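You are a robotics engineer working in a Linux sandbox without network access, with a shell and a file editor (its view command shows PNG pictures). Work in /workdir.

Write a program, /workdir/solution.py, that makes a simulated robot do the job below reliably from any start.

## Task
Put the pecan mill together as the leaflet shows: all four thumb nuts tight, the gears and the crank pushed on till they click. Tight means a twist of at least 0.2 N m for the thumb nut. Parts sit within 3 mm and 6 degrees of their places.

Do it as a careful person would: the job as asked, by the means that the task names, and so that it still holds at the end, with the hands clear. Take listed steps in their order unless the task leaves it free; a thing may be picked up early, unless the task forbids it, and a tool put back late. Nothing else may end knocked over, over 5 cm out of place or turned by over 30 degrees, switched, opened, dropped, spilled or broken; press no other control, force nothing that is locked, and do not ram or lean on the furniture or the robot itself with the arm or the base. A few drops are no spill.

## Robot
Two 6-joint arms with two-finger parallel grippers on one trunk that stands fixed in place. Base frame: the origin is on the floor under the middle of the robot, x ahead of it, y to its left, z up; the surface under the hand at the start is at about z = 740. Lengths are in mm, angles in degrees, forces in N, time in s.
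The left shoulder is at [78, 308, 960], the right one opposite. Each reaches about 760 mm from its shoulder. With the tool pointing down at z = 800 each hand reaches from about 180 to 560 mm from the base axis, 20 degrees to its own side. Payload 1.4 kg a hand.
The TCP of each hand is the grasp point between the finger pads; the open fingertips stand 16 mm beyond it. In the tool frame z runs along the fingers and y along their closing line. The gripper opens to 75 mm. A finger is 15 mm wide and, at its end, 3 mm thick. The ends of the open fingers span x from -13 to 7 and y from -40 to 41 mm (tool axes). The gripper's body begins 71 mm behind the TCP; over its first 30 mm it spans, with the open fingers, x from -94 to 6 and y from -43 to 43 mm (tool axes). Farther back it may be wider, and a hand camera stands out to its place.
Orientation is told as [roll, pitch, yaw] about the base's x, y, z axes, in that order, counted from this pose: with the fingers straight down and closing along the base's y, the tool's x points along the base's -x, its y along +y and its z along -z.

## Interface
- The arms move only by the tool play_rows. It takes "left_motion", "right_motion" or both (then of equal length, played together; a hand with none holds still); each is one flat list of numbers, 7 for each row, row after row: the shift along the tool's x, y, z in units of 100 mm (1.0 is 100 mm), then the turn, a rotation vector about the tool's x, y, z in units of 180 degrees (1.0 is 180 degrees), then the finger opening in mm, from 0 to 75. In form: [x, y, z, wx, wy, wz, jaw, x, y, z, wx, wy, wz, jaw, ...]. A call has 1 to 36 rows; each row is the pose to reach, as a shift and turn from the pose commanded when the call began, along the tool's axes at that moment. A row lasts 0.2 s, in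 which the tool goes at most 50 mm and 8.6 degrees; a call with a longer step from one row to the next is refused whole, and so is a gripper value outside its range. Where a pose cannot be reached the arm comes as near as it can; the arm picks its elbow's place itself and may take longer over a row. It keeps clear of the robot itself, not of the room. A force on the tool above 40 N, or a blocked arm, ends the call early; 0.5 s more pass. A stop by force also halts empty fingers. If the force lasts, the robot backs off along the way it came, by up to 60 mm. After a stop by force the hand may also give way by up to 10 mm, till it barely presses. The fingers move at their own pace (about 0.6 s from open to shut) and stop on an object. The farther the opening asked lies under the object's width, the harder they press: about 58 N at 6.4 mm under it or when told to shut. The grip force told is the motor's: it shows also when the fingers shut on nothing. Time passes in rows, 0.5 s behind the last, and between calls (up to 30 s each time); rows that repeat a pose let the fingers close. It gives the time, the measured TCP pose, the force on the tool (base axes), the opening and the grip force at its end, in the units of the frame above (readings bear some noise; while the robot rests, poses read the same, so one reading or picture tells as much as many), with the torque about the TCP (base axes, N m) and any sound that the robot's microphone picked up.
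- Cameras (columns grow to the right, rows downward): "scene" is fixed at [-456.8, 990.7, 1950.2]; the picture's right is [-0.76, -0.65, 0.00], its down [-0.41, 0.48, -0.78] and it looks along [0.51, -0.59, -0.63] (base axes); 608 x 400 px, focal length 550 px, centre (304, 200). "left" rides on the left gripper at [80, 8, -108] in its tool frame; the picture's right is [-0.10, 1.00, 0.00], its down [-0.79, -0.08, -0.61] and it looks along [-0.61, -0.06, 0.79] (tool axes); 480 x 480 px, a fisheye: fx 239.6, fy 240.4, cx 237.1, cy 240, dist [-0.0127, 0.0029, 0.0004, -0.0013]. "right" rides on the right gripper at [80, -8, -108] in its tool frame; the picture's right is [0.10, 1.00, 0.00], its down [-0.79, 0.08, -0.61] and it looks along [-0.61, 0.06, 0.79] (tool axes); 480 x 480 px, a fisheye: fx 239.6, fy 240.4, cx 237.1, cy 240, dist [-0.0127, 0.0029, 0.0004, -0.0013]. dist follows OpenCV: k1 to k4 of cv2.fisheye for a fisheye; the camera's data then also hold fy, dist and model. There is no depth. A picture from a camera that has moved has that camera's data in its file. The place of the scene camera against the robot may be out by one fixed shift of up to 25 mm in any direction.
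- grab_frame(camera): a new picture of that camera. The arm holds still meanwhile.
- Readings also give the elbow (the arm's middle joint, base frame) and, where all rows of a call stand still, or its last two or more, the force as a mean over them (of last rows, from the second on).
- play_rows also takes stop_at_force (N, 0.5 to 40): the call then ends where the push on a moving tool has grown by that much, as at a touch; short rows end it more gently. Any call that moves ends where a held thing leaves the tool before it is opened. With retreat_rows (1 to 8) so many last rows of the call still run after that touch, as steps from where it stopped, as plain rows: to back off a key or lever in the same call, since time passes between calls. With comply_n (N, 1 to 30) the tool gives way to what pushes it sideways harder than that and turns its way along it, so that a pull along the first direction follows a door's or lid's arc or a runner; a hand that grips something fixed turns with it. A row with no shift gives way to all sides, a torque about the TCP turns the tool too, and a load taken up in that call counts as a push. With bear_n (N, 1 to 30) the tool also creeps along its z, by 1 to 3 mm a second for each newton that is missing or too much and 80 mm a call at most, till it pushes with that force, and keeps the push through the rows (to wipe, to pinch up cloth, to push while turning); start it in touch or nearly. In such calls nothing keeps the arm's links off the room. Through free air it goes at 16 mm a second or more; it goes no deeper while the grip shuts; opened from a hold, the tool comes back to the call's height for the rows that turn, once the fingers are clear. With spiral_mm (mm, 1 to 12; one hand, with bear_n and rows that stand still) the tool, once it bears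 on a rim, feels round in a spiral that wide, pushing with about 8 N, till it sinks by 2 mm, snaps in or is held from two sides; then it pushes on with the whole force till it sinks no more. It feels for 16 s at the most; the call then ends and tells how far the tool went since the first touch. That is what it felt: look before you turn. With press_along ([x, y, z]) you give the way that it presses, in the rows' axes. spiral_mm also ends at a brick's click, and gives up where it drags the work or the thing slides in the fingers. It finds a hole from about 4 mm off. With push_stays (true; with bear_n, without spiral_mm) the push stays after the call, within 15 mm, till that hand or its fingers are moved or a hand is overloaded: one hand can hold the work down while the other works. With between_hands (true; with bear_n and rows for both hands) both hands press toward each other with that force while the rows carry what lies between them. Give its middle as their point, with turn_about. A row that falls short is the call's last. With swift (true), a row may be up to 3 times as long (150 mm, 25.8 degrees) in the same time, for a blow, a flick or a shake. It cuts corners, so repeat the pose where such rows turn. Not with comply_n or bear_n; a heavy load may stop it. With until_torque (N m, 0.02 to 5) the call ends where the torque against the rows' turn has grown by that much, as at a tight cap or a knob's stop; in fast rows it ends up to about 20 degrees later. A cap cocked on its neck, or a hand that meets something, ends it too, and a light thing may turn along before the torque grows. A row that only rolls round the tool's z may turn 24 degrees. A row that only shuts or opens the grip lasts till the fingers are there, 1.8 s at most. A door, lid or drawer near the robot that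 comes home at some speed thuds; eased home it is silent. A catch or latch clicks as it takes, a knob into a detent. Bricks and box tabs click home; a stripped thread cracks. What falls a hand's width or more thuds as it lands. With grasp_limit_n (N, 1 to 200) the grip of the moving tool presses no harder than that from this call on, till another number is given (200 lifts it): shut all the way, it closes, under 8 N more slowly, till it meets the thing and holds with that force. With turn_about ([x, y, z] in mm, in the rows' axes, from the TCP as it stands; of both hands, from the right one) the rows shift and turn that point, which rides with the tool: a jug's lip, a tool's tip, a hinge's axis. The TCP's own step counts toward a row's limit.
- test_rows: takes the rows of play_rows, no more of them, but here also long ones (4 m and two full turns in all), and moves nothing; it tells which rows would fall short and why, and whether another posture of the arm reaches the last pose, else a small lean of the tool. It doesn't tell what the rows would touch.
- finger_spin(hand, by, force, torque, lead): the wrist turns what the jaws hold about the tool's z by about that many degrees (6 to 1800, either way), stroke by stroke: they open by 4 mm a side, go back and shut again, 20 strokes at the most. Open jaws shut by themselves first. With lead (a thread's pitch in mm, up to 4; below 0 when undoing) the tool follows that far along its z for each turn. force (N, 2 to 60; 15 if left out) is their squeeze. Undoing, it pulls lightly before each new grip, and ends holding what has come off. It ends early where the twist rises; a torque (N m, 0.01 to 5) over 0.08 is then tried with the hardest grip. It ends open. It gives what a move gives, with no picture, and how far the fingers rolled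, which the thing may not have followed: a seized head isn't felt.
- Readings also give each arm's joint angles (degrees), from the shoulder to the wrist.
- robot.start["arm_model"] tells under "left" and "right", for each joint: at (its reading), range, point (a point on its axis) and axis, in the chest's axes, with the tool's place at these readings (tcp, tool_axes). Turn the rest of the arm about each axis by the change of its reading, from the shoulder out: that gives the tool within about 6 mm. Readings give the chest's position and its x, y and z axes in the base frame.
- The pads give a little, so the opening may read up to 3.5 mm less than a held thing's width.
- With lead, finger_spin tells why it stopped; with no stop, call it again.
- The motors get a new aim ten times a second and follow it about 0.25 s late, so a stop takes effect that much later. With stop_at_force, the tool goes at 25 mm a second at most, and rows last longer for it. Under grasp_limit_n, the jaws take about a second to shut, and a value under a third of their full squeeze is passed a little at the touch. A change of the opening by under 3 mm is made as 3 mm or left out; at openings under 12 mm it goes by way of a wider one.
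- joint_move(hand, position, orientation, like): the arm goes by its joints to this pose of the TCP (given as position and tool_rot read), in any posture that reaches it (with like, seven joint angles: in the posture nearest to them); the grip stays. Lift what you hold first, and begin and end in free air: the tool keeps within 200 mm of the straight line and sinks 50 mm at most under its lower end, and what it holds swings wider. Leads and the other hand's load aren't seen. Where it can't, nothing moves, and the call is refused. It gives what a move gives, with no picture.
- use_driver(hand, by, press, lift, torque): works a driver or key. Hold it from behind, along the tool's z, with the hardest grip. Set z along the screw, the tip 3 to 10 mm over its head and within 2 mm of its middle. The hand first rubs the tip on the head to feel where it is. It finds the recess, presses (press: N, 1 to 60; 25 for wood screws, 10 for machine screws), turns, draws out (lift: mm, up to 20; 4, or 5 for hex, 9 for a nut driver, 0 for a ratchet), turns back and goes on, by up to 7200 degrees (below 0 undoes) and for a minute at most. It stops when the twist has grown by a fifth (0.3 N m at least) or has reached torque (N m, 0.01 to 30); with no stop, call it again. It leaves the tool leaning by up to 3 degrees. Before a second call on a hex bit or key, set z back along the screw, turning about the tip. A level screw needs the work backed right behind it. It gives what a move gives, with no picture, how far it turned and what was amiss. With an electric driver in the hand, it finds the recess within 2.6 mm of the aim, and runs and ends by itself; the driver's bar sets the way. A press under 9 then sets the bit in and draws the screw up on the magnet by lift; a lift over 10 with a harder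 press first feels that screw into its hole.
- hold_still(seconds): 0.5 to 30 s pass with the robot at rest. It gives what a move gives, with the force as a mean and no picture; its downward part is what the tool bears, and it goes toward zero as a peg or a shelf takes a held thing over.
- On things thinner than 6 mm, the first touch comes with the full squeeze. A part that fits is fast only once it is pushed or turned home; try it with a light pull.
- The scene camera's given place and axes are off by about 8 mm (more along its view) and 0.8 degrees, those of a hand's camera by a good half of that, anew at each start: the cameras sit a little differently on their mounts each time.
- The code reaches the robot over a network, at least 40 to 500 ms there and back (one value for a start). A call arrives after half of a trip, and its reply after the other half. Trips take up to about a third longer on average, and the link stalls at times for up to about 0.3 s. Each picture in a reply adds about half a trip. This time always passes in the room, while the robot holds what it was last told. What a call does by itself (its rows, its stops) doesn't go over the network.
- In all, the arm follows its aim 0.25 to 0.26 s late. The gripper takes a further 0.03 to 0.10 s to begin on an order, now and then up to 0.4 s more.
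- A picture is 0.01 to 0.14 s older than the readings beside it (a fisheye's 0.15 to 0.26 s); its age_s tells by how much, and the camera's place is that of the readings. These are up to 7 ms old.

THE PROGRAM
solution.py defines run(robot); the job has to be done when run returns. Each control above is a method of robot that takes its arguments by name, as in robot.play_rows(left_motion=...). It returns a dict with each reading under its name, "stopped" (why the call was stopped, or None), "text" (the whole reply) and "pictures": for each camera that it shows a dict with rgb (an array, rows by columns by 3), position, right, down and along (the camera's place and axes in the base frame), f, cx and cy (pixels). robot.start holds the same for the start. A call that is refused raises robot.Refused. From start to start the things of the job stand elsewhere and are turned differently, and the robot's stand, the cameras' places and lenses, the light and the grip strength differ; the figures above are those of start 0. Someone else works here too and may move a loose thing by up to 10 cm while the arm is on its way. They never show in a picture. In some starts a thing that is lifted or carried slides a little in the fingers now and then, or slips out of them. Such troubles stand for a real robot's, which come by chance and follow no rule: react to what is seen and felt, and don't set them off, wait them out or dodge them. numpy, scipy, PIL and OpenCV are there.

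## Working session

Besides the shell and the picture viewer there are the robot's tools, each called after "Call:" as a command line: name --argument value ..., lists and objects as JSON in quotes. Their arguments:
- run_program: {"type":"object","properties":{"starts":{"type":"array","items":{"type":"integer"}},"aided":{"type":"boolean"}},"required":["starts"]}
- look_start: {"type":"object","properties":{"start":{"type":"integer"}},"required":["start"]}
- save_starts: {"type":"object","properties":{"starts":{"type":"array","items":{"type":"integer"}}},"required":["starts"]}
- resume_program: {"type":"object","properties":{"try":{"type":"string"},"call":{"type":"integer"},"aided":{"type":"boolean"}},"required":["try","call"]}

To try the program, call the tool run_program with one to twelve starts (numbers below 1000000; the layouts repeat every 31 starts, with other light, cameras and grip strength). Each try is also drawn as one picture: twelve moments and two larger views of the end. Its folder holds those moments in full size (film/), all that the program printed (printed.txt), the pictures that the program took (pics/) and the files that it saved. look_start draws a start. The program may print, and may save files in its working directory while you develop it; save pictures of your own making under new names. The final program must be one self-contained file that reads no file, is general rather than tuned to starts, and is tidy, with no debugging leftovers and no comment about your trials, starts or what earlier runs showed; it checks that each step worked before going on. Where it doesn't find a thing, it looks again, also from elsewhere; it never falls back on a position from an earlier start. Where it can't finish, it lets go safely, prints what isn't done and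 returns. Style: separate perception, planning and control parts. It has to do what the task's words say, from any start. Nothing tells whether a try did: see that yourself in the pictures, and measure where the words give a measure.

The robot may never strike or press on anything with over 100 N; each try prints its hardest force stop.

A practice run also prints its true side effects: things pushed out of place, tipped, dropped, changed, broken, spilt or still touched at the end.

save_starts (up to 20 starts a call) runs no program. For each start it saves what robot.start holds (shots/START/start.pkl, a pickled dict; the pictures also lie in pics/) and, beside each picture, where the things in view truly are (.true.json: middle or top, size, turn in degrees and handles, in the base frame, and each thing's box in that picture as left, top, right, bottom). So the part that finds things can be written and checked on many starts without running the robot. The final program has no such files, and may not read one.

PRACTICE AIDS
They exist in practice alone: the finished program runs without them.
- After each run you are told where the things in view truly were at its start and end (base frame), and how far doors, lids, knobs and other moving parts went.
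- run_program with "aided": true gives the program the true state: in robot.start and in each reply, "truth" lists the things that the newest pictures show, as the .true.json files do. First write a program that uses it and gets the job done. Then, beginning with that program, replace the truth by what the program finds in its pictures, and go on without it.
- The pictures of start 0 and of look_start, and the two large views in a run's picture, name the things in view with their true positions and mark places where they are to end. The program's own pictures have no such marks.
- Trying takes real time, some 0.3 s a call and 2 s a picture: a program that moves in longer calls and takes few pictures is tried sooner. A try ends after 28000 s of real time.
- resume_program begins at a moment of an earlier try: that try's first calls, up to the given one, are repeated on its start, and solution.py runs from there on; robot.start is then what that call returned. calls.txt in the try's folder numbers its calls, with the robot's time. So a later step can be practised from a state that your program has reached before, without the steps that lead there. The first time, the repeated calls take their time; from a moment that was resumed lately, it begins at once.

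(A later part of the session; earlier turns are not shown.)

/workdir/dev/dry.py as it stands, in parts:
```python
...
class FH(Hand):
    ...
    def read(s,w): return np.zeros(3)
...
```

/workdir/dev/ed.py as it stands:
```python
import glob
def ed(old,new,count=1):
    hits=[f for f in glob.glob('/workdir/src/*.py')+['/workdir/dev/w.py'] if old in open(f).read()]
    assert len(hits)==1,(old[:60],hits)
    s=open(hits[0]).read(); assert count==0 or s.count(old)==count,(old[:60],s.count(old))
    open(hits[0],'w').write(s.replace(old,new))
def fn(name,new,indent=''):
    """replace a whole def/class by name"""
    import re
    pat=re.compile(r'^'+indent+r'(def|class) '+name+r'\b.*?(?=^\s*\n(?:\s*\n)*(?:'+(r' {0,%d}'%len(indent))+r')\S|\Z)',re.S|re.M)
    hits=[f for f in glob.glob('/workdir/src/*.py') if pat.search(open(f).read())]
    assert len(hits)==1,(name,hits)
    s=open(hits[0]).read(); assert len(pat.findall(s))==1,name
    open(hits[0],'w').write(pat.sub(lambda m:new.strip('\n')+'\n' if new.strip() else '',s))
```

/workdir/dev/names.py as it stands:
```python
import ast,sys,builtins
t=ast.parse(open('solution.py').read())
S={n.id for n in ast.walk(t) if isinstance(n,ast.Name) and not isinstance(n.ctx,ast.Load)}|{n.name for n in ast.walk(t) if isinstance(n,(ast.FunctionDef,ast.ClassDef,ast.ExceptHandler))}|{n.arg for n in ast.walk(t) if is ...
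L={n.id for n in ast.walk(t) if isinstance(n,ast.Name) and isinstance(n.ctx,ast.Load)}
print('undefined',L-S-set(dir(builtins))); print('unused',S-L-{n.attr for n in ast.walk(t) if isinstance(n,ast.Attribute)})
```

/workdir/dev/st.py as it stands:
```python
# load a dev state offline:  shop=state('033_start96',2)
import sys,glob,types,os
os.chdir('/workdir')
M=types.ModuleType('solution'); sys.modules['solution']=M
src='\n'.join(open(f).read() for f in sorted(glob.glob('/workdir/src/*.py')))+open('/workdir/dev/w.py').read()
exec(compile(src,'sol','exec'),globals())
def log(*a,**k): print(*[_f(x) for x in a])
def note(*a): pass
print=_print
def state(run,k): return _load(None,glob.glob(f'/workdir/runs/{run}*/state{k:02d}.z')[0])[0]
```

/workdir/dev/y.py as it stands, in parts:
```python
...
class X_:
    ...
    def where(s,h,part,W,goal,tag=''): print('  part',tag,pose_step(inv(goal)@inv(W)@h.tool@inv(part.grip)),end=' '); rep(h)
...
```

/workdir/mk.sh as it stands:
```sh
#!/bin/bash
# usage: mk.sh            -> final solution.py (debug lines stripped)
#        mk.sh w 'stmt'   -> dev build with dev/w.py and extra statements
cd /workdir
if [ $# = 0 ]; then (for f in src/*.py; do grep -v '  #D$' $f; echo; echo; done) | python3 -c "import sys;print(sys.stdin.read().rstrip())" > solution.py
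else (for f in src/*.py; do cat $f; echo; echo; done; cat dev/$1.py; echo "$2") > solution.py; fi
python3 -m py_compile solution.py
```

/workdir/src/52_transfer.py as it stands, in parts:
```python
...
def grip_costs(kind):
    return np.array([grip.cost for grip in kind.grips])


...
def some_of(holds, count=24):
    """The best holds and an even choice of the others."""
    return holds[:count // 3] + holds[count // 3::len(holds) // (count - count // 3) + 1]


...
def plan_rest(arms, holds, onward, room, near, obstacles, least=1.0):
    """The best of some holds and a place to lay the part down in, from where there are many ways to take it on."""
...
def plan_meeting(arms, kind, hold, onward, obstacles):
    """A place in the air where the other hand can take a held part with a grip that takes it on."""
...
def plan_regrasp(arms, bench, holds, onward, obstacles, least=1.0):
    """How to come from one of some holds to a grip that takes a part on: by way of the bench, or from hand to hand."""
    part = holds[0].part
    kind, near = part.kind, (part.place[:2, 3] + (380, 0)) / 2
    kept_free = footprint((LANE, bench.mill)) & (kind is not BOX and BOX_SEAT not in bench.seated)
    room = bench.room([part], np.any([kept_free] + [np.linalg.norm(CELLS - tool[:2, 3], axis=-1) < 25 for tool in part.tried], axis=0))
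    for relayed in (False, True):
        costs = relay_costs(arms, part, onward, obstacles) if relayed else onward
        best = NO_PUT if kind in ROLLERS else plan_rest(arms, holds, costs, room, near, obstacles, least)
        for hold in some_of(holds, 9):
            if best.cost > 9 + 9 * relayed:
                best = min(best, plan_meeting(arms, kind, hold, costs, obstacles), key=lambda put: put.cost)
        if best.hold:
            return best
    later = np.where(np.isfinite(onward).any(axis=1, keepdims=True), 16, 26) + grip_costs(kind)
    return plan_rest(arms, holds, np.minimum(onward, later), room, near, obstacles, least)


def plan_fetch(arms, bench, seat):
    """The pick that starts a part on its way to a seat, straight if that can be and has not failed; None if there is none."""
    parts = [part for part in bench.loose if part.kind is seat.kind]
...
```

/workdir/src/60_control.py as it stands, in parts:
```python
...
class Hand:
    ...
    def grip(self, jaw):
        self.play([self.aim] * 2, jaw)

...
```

```bash
cd /workdir && cat src/64_handling.py src/70_job.py
```

```text
# ---------------------------------------------------------------- control: picking up, laying down, handing over

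EMPTY = 0.6  # fingers that shut farther hold nothing
SURE = 0.78  # the match at which a part counts as seen where it is expected


def has_hold(hand, width):
    return max(EMPTY, width - 5.5) < hand.width < width + 3.5


def check_hold(hand, view):
    """Measures how a part sits in the fingers. True if it has slid in them; trouble if there is no telling how."""
    hold = hand.hold
    if hand.width < EMPTY:
        raise Trouble(f"the {hold.kind.name} is no longer in the {hand.name} hand")
    tool, match, slid = sight_held(view, hold.kind, hold.taken, hold.doubt, [0.75, *hold.matches][-1])
    log("  held", round(match, 2), "SLID" * slid, pose_step(inv(hold.taken) @ tool), "w", hand.width)  #D
    if slid or match < 0.5: note(view, f"held {match:.2f}", (hold.kind.shape, inv(tool @ hand.arm.mount), [view.hand]))  #D
    hold.matches.append(match)
    unlike = match < max(0.24, 0.55 * max(hold.matches)) * 0.75 ** hold.part.put_back
    may_lean = slid and hold.kind.small and len(hold.matches) > 1 and hold.part.put_back < 3
    hold.lost = unlike or may_lean or not has_hold(hand, hold.grip.width)
    if hold.lost:
        raise Trouble(f"the {hold.kind.name} sits askew in the {hand.name} hand")
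    hold.grip = hold.grip._replace(tool=tool)
    if slid:
        hold.taken, hold.doubt = tool, 2.0
    return slid


def close_in(shop, pick, doubt, sure, screens=()):
    """Brings the open fingers up to a part, looking twice on the way. Gives the pose at which they are to shut."""
    hand, part, planned = shop.hand(pick.arm), pick.part, pick.part.place
    relative = inv(planned) @ pick.place @ pick.grip.tool
    approach, things = -55 * (planned @ relative)[:3, 2], shop.bench.things(part) + list(screens)
    shop.go(hand, shift(*approach) @ planned @ relative, pick.jaw)
    for last in (False, True):
        view = hand.look()
        seen, match = sight_part(view, part.kind, part.place, things, doubt + shop.calibration.doubt(view, part.place))
        log("  see", part.kind.name, round(match, 2), pose_step(inv(part.place) @ seen))  #D
        if match < (0.8 * sure if last else sure):
            raise PartAstray(part)
        part.place = grounded(part.kind, seen)
        if part in shop.bench.loose and gap(planned, seen)[0] > 12:
            raise Trouble(f"the {part.kind.name} lies a little elsewhere")
        if not last:
            hand.glide(shift(*0.27 * approach) @ seen @ relative, pace=8)
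    return seen @ relative


def venture(shop, pick):
    """Closes in on a lying part and notes the attempt. A poorer match will do for one that has been looked for again."""
    part, sure = pick.part, SURE * 0.85 ** min(pick.part.strikes, 2)
    part.tried.append(pick.place @ pick.grip.tool)
    return close_in(shop, pick, part.doubt, sure)


def feel_down(shop, pick, tool, relative):
    """Lowers the open fingers round a small part till they touch it or the bench, and gives the pose at which they are to shut.

    A picture tells in which direction the part lies, and the touch how far off. The touch may shift the part.
    """
    hand, kind, place, jaw = shop.hand(pick.arm), pick.part.kind, tool @ inv(relative), pick.grip.width + 10
    room, ray = headroom(kind, tool @ inv(pick.grip.tool), tool, jaw), unit((place - hand.tool @ hand.arm.mount)[:3, 3])
    if room is None:
        return tool
    hand.arrive(shift(z=8 - room) @ tool, -4 * Z, 1.5)
    hand.glide(shift(z=-5 - room) @ tool, pace=1.5, force=-1.2 * Z, jaw=jaw)
    higher = (hand.tool - tool)[2, 3] + room + 0.5
    log("  touch", room, round(higher, 1), (hand.tool - tool)[:2, 3], ray)  #D
    place = shift(*higher * ray[:2] * ray[2] / (ray[2] ** 2 + 0.12), higher) @ place
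    hand.glide(shift(z=7) @ hand.tool, pace=3)
    seen, match = sight_part(hand.look(), kind, place, shop.bench.things(pick.part), bench_doubt(place, 4, 0.4, 2, 1))
    log("  see again", round(match, 2), (seen - place)[:3, 3])  #D
    tool = (seen if match > 0.7 else place) @ relative
    hand.arrive(tool, -5 * Z, 1.2)
    return tool


def seize(hand, pick, tool):
    """Shuts the fingers on a part if they have come round it. Gives by how much they miss their pose."""
    if gap(hand.tool, tool)[0] > 2.5:
        hand.glide(tool, pace=3)
    if gap(hand.tool, tool)[0] > 2.5 and not pick.part.kind.small:
        hand.arrive(tool, 8 * tool[:3, 2], 1.5)
    if np.all(abs(pose_step(inv(tool) @ hand.tool)[:3]) < (5, 7, 9)):
        there = hand.tool
        hand.grip(0)
        for _ in range(2):
            if hand.width > pick.grip.width + 3.5:  # the fingertips have met something wider beyond the spot
                log("  too wide", hand.width, pose_step(inv(tool) @ there))  #D
                hand.grip(pick.jaw)
                hand.glide(there @ shift(z=-4), pace=2)
                there, tool = hand.tool, tool @ shift(z=-2)
                hand.grip(0)
        log("  shut", pose_step(inv(tool) @ there), "w", hand.width)  #D
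        if has_hold(hand, pick.grip.width):
            return pose_step(inv(tool) @ there)
    log("  missed", pose_step(inv(tool) @ hand.tool))  #D
    hand.grip(pick.jaw)
    hand.withdraw(55)
    raise Trouble(f"the fingers have missed the {pick.part.kind.name}")


def take(shop, pick):
    """Picks a part up from the bench."""
    log("take", pick.part.kind.name, pick.part.place[:3, 3].round(), pick.arm.side, "cost", round(pick.cost, 1), "jaw", pick.jaw, "z", (pick.place @ pick.grip.tool)[:3, 2])  #D
    hand, part = shop.call(pick.arm), pick.part
    relative = inv(part.place) @ pick.place @ pick.grip.tool
    tool = venture(shop, pick)
    if part.kind.small:
        tool = feel_down(shop, pick, tool, relative)
    hand.hold = Hold(hand.arm, part, pick.grip, seize(hand, pick, tool))
    shop.bench.loose.remove(part)
    shop.bench.handled.add(part.kind)
    hand.glide(shift(z=40) @ hand.arm.tool(hand.goal), pace=6)
    check_hold(hand, hand.look())
    part.tried.pop()
    return hand


def let_go(hand, slack=SEAT_SLACK + 2):
    """Opens the fingers where they are, without a jerk."""
    width, hand.hold = max(hand.hold.grip.width, hand.width), None
    hand.relax()
    hand.grip(min(OPEN, width + slack))


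def lay_down(shop, hand, place):
    log("lay", hand.hold.kind.name, place[:3, 3].round())  #D
    hold = hand.hold
    shop.go(hand, shift(z=40) @ place @ hold.grip.tool)
    if check_hold(hand, hand.look()):
        raise Trouble(f"the {hold.kind.name} has slid in the fingers")
    hand.glide(shift(z=4) @ place @ hold.grip.tool)
    hand.glide(shift(z=-1) @ place @ hold.grip.tool, pace=1.5, force=-1.2 * Z)
    log("  down", pose_step(inv(place) @ hand.tool @ inv(hold.grip.tool)))  #D
    let_go(hand, PICK_SLACK)
    hold.part.place = place
    shop.bench.loose.append(hold.part)
    hand.withdraw(55)


def hand_over(shop, giver, put):
    log("hand over", giver.hold.kind.name, "to grip", put.taker.grip.width)  #D
    shop.go(giver, put.place @ giver.hold.grip.tool)
    if check_hold(giver, giver.look()):
        raise Trouble(f"the {giver.hold.kind.name} has slid in the fingers")
    taker, offered = shop.other(giver), Part(giver.hold.kind, giver.tool @ inv(giver.hold.grip.tool))
    pick = put.taker._replace(part=offered, place=offered.place @ inv(put.place) @ put.taker.place)
    tool = close_in(shop, pick, spread(3, 3, 3, 2, 2, 2), 0.55, [(hand_shape(round(giver.width)), giver.tool)])
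    taker.hold = Hold(taker.arm, giver.hold.part, pick.grip, seize(taker, pick, tool))
    taker.hold.doubt = 2.0
    taker.relax()
    let_go(giver, 8)
    giver.withdraw()
    shop.park(giver)
    check_hold(taker, taker.look())


def holder(shop):
    return next((hand for hand in shop.hands if hand.hold), None)


def set_aside(shop, hand, mill, kept_free):
    """Lays a held part down where it is out of the way."""
    put = plan_aside(shop.arms, shop.bench, [hand.hold], mill, kept_free, -1.0)
    if not put.hold:
        raise Trouble(f"there is no room for the {hand.hold.kind.name}")
    lay_down(shop, hand, put.place)


def put_back(shop, hand):
    """Lays a part down by touch, however it sits in the fingers: where it was if that can be. Then it is looked for."""
    hold, bench = hand.hold, shop.bench
    log("put back", hold.kind.name)  #D
    hold.grip, hold.lost = hold.meant, True
    homes = hold.part.place @ hold.kind.turns
    strains = bench_strains(hand.arm, [hold.grip], homes, bench.obstacles(), least=-3.0)[0]
    home = homes[strains.argmin()]
    if strains.min() == np.inf or not has_hold(hand, hold.grip.width):
        put = plan_aside(shop.arms, bench, [hold], bench.mill, footprint((LANE, bench.mill)), -3.0)
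        if not put.hold and strains.min() == np.inf:
            raise Trouble(f"there is no room for the {hold.kind.name}")
        home = put.place if put.hold else home
    shop.go(hand, shift(z=45) @ home @ hold.grip.tool)
    for height in range(36, -10, -9):
        hand.glide(tool := shift(z=height) @ home @ hold.grip.tool, pace=3)
        if (hand.tool - tool)[2, 3] > 8:
            break
    let_go(hand, PICK_SLACK + 6)
    hand.withdraw(55)
    shop.search([home[:3, 3]])
    for part in bench.loose:
        if part.kind is hold.kind:
            part.put_back = hold.part.put_back + 1


def move_aside(shop, part, mill, kept_free):
    """Moves a loose part out of the way, if a hand can. The mill is to stand at a place."""
    for clutter in (shop.bench.clutter, []):
        holds = any_picks(shop.arms, part, shop.bench.obstacles(part) + clutter)
        put = plan_aside(shop.arms, shop.bench, holds, mill, kept_free) if holds else NO_PUT
        if put.hold:
            set_aside(shop, take(shop, put.hold), mill, kept_free)
            return True
    return False


def regrasp(shop, hand, seat):
    bench = shop.bench
    bench.spurned.append((hand.arm, hand.hold.meant))
    onward = onward_costs(shop.arms, seat, bench)
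    for clutter in (bench.clutter, []):
        put = plan_regrasp(shop.arms, bench, [hand.hold], onward, bench.obstacles() + clutter, -1.0)
        if put.hold:
            return hand_over(shop, hand, put) if put.taker else lay_down(shop, hand, put.place)
    raise Trouble(f"the {seat.kind.name} cannot be taken anew")


def rake_in(shop, part):
    """Draws a part that no hand can take over the bench, with shut fingers on its top. False if that cannot be either."""
    rake = plan_rake(shop.arms, shop.bench, part)
    if rake:
        log("rake", part.kind.name, part.place[:3, 3].round(), rake.arm.side, round(rake.cost, 1), rake.step, "z", rake.tool[:3, 2])  #D
        hand, grip = shop.call(rake.arm), Grip(inv(part.place) @ shift(z=RAKE_HOVER) @ rake.tool, 0, 0)
        above = venture(shop, Pick(0, rake.arm, grip, part, part.place, 0))
        hand.arrive(above, -6 * Z, 2)
        hand.glide(shift(z=-RAKE_HOVER - 8) @ above, pace=1.5, force=-1.2 * Z)
        tool = shift(z=(hand.tool - above)[2, 3]) @ above
        log("  rake down", round((hand.tool - above)[2, 3] + RAKE_HOVER, 1))  #D
        hand.lean(tool, -2.2 * Z)
        hand.glide(shift(*rake.step) @ tool, pace=2, force=-2.2 * Z + unit(rake.step))
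        log("  raked", (hand.tool - tool)[:3, 3])  #D
        hand.glide(shift(*rake.step + 30 * Z) @ tool)
        hand.withdraw(30)
        shop.bench.loose.remove(part)
        shop.search([part.place[:3, 3] + 0.7 * rake.step])
    return bool(rake)


def make_way(shop, seat):
    """Does something about a part that no hand can bring to its seat."""
    bench = shop.bench
    parts = [part for part in bench.loose if part.kind is seat.kind]
    if seat_costs(shop.arms, seat, bench.mill, bench.obstacles(*bench.loose))[:, seat.kind.handy | (seat.kind is CRANK)].min() == np.inf:
        raise OutOfReach(f"no hand reaches the {seat.kind.name}'s place")
    blocker = find_blocker(shop.arms, bench, seat)
    near = [(Shape([barrel(110, (0, 1))]), upright(part.place)) for part in parts]
    kept_free = np.any([footprint(thing) for thing in near + [(LANE, bench.mill)]], axis=0)
    part = parts[shop.chance.integers(len(parts))]
    if blocker and move_aside(shop, blocker, bench.mill, kept_free):
        return
    if any_picks(shop.arms, part, bench.obstacles(part)):
        raise OutOfReach(f"no hand can bring the {seat.kind.name} to its place")
    if part.strikes > 3 and part in hemmed_in(shop.arms, bench):
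        part.tried.clear()
        raise OutOfReach(f"the mill keeps the hands from the {seat.kind.name}")
    if not rake_in(shop, part):
        part.tried.append(part.place)
        raise PartAstray(part)


def fetch(shop, seat):
    """Gets a part into a hand with a grip that can seat it. Gives the hand, and the part's place in the mill's axes."""
    bench, regrasps = shop.bench, 0
    for _ in range(12):
        hand = holder(shop)
        if hand and hand.hold.kind is not seat.kind:
            set_aside(shop, hand, bench.mill, footprint((LANE, bench.mill)))
        elif hand:
            stop = best_stop(hand.hold, seat, bench)
            if stop is not None:
                return hand, stop
            if (regrasps := regrasps + 1) > 3:
                break
            regrasp(shop, hand, seat)
        elif not any(part.kind is seat.kind for part in bench.loose):
            shop.search([])
            if not any(part.kind is seat.kind for part in bench.loose):
                raise Trouble(f"the {seat.kind.name} is not to be found")
        elif pick := plan_fetch(shop.arms, bench, seat):
            take(shop, pick)
        else:
            make_way(shop, seat)
    raise OutOfReach(f"no good grip on the {seat.kind.name} is to be had")
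# ---------------------------------------------------------------- the job

def recover(shop, troubles):
    """Brings the hands and what is known of the bench in order again after a step has gone wrong in some ways."""
    spots, bench, trouble = [], shop.bench, troubles[-1]
    if isinstance(trouble, PartAstray):
        bench.loose = [part for part in bench.loose if part is not trouble.part]
        spots.append(trouble.part.place[:3, 3])
    for hand in shop.hands:
        if hand.hold and hand.width < EMPTY:
            spots.append(hand.tool[:3, 3])
            hand.hold = None
        if not hand.hold and abs(hand.goal - PARK).max() > 5:
            if hand.jaw == 0:
                hand.grip(hand.width + 12)
            hand.withdraw(30)
    if isinstance(trouble, MillAstray):
        ways = shop.locate_mill([]).place @ SPINS[::12]  # seated parts hide what tells its front from its back
        bench.mill = ways[gap(bench.mill, ways)[1].argmin()]
    hand = holder(shop)
    if hand and (hand.hold.lost or not has_hold(hand, hand.hold.grip.width) or len(troubles) % 3 == 0):
        put_back(shop, hand)
    elif spots and shop.lacking():
        shop.search(spots)
    if isinstance(trouble, OutOfReach) or isinstance(trouble, Awkward) and sum(isinstance(t, Awkward) for t in troubles) % 2 == 0:
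        bench.shunned.append(bench.mill)
        stand_mill(shop)


def attempt(shop, step, *arguments):
    """Does a step, and tries again when it goes wrong."""
    troubles = []
    for hand in shop.hands:
        hand.bumps.clear()
    while len(troubles) < 12:
        try:
            if troubles and shop.bench:
                recover(shop, troubles)
            return step(shop, *arguments)
        except Trouble as trouble:
            troubles.append(trouble)
            print(f"Trying again: {trouble}.")
            log("TROUBLE", trouble, trace=True)  #D
    raise troubles[-1]


def steps():
    """The job's steps in the leaflet's order, each with what it is called."""
    yield "finding the parts", Shop.survey
    yield "standing the frame within reach", stand_mill
    for seat in LEAFLET:
        yield f"putting the {seat.kind.name} in", put_in, BOX_START if seat is BOX_SEAT else seat
        if seat is BOX_SEAT:
            yield "sliding the catch box home", slide_box_home
        if seat in NUT_SEATS:
            yield "tightening the thumb nut", screw_down, seat


def clear_away(shop):
    """Lays down what is still held, and takes the hands out of the way."""
    if holder(shop):
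        put_back(shop, holder(shop))
    for hand in shop.hands:
        shop.park(hand)


def run(robot):
    shop, left = Shop(robot), list(steps())
    shop, left = dev_begin(robot, shop, left)  #D
    try:
        while left:
            dev_step(shop, left)  #D
            if dev_attempt(shop, left): continue  #D
            attempt(shop, *left[0][1:])
            left.pop(0)
    except Trouble as trouble:
        print(f"Giving up: {trouble}. Not done: {'; '.join(step[0] for step in left)}.")
    try:
        attempt(shop, clear_away)
    except Trouble as trouble:
        print(f"The hands are not clear: {trouble}.")
    if not left:
        print("The mill is put together.")
    dev_end(shop)  #D
```

```bash
cd /workdir && cat > /tmp/e.py <<'EOF'
exec(open('/workdir/dev/ed.py').read())
ed('''    later = np.where(np.isfinite(onward).any(axis=1, keepdims=True), 16, 26) + grip_costs(kind)
    return plan_rest(''','''    later = np.where(np.isfinite(onward).any(axis=1, keepdims=True), 16, 26) + grip_costs(kind)
    if all((kind.rests[0].place @ hold.grip.tool)[2, 2] > 0.3 for hold in holds):  # from below: the other hand has to set it upright
        for hold in some_of(holds, 9):
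            if (put := plan_meeting(arms, kind, hold, np.where(kind.handy, later, np.inf), obstacles)).hold:
                return put
    return plan_rest(''')
EOF
python3 /tmp/e.py; ./mk.sh w 'DEV.limit=6000; DEV.patience=30'; time OMP_NUM_THREADS=1 T="catch3" python3 dev/tumb.py catch; grep -n "def lid_pieces" -A8 src/25_parts.py; cat dev/dry.py | head -80
```

```text
catch box 3 [-0. -0.  1.] [('ok:thlti', 5), ('ok:rrrthlti', 9), ('ok:thlti', 5), ('ok:rrrrrrthlti', 14)]
72:def lid_pieces():
73-    return painted("brown", barrel(12, (25, 36)), barrel(6.4, (13, 25))) + [box((-41, 41), (-41, 41), (8.5, 13))]
74-
75-
76-def gear_pieces(paint):
77-    return painted(paint, barrel(18.9, (0, 9)), barrel(10.1, (9, 20))) + [line(circle(4, 20, 12)), line(circle(21.5, 9, 40))]
78-
79-
80-def nut_pieces():
# kinematic dry run of the real control flow with perfect perception:  dry.py [n...]
exec(open('/workdir/dev/st.py').read())
import pickle
K={k.name:k for k in KIT}; OUT=[]; RNG=np.random.default_rng(int(os.environ.get('SEED',0)))
def log(*a,trace=False):
    if a[0] in('take','lay','hand over','rake','shove','drag','put back','TROUBLE','insert','FAILED'): OUT.append(' '.join(_f(x) for x in a[:5 if a[0] in('shove','take') else 3 if a[0] in ('lay','rake') else 2]).replace('.0',''))
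    if a[0]=='  braces' and a[1]==0: OUT.append('NOBRACE')
def print(*a): pass
class L:
    heard=''; clicked=False
class FH(Hand):
    def __init__(s,name,arm): s.name,s.side,s.jaw,s.hold,s.arm=name,SIDES[name],OPEN,None,arm; s.aim=s.goal=s.j=PARK.copy(); s.trim=np.zeros(6); s.bumps=[]; s.lookouts=[]; s.adrift=False; s.w=OPEN; s.stop=6
    joints=property(lambda s:s.j); width=property(lambda s:s.w)
    def read(s,w): return np.zeros(3)
    def play(s,aims,jaw=None):
        s.j=s.aim=np.clip(s.goal,LIMITS[:,0],LIMITS[:,1])
        if jaw is not None: s.jaw=float(np.ravel(jaw)[-1]); s.w=s.jaw or s.stop
    def look(s): return types.SimpleNamespace(arm=s.arm)
def sight_part(view,kind,place,things,doubt): return place,1.3
_seize=seize
def seize(hand,pick,tool): hand.stop=pick.grip.width; m=_seize(hand,pick,tool); return m+np.r_[RNG.normal(0,1.2,3),0,RNG.normal(0,1),0]
def feel_down(shop,pick,tool,rel): return tool
def check_hold(hand,view): return False
def look_from_aside(*a): pass
def confirm(*a): pass
def look_at_seat(shop,view,seat,wanted): return shop.bench.mill,pose_step(inv(wanted)@shop.bench.seated[seat])
Shop.look_at_mill=lambda s,h,v,a=3,b=1: s.bench.mill@(flat_pose(*RNG.normal(0,2.5,2),RNG.normal(0,1.5)) if a==8 else shift(*RNG.normal(0,1.5,3)))
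Insertion.feel_in=lambda s:(s.move_to(0),True)[1]; Insertion.is_captive=lambda s:True
def press_against(shop,ins,brace):
    h=shop.other(ins.hand)
    if brace is not None: grasp_mill(shop,h,brace,BRACE_JAW); h.release(BRACE_JAW)
    shop.link.clicked=True
_put=put_in
def put_in(shop,seat): shop.link.clicked=False; _put(shop,seat)
Strokes.run_down=lambda s:setattr(s,'turned',6.5); Strokes.tighten=lambda s:True
_rake=plan_rake; PEND=[]
def plan_rake(arms,b,part):
    r=_rake(arms,b,part)
    if r: PEND.append((part.kind,shift(*.8*r.step)@part.place))
    return r
_pb=put_back
def put_back(shop,hand): PEND.append((hand.hold.kind,hand.hold.part.place)); _pb(shop,hand)
_rec=recover
def recover(shop,c):
    t=c[-1]
    if isinstance(t,PartAstray): PEND.append((t.part.kind,t.part.place))
    _rec(shop,c)
def _search(s,spots,views=None):
    while PEND:
        k,p=PEND.pop()
        if k in s.lacking(): s.bench.add(k,p)
Shop.search=_search
def true_seat(*a): return ''
def one(n):
    A,M,P,B=pickle.load(open(f'/workdir/data/full{n}.pkl','rb')); arms=[Arm(s,a[0]) for s,a in zip((1,-1),A)]
    for a,(mo,e) in zip(arms,A): a.errors=e
    b=Bench(M)
    for k,pl in P: b.add(K[k],pl)
    b.chart(B>.5); OUT.clear(); PEND.clear()
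    for k,c in b.lacking().items():
        OUT.append(f'LACK {k.name}')
    s=object.__new__(Shop); s.link=L(); s.hands=[FH(nm,a) for nm,a in zip(SIDES,arms)]; s.arms=arms; s.bench=b; s.chance=np.random.default_rng(0)
    s.calibration=types.SimpleNamespace(doubt=lambda v,p:0); t=time.process_time(); fails=0
    for name,step,*args in list(steps())[1:]:
        if step in(put_in,screw_down) and args[0] not in b.seated and args[0].kind in s.lacking() and not any(p.kind is args[0].kind for p in b.loose): b.seated[args[0]]=args[0].place; continue
        try: attempt(s,step,*args)
        except Trouble as e:
            log('FAILED',name); fails+=1; break
        except Exception: OUT.append('CRASH '+traceback.format_exc()[-400:]); fails+=1; break
    open(f'/workdir/data/dry{n}.txt','w').write('\n'.join(OUT)); c=lambda w:sum(o.startswith(w) for o in OUT)
    _print(n,'FAIL'*fails,f"take {c('take')} meet {c('hand over')} drag {c('drag')} rake {c('rake')} t{time.process_time()-t:.0f}",[o[8:60] if o[0]=='T' else o for o in OUT if o.startswith(('TROUBLE','FAILED','CRASH','NOBRACE','LACK'))][:6],flush=True)
if __name__=='__main__':
    import multiprocessing as mp
    with mp.Pool(int(os.environ.get('J',2))) as p: p.map(one,[int(a) for a in sys.argv[1:]] or range(62,93),1)
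real	0m24.537s
user	0m34.289s
sys	0m0.284s
```

```bash
cd /workdir && time OMP_NUM_THREADS=1 J=2 timeout 570 python3 dev/dry.py 74 75 76 77 78 79 80 81 82 83 84 85; python3 dev/names.py
```

```text
74  take 24 meet 2 drag 1 rake 0 t30 []
75  take 17 meet 4 drag 1 rake 0 t38 ['LACK thumb nut']
76  take 22 meet 1 drag 2 rake 0 t29 []
77  take 24 meet 3 drag 1 rake 1 t42 []
78  take 24 meet 2 drag 1 rake 0 t50 []
79  take 18 meet 0 drag 1 rake 0 t31 []
80  take 22 meet 0 drag 1 rake 0 t31 []
81  take 22 meet 4 drag 1 rake 0 t39 []
82  take 20 meet 4 drag 1 rake 0 t34 []
83  take 18 meet 3 drag 1 rake 0 t29 []
85  take 20 meet 1 drag 1 rake 0 t29 []
84  take 21 meet 5 drag 1 rake 2 t78 ['LACK thumb nut']
undefined set()
unused {None, '_', '_Shop', 'truth', 'persistent_id', 'persistent_load'}
real	4m16.519s
user	7m41.586s
sys	0m2.055s
```

```bash
cd /workdir && rm -rf src_045 && cp -r src src_045 && ./mk.sh w 'DEV.limit=6000; DEV.patience=30' && wc solution.py
```

```text
  3512  22512 181428 solution.py
```

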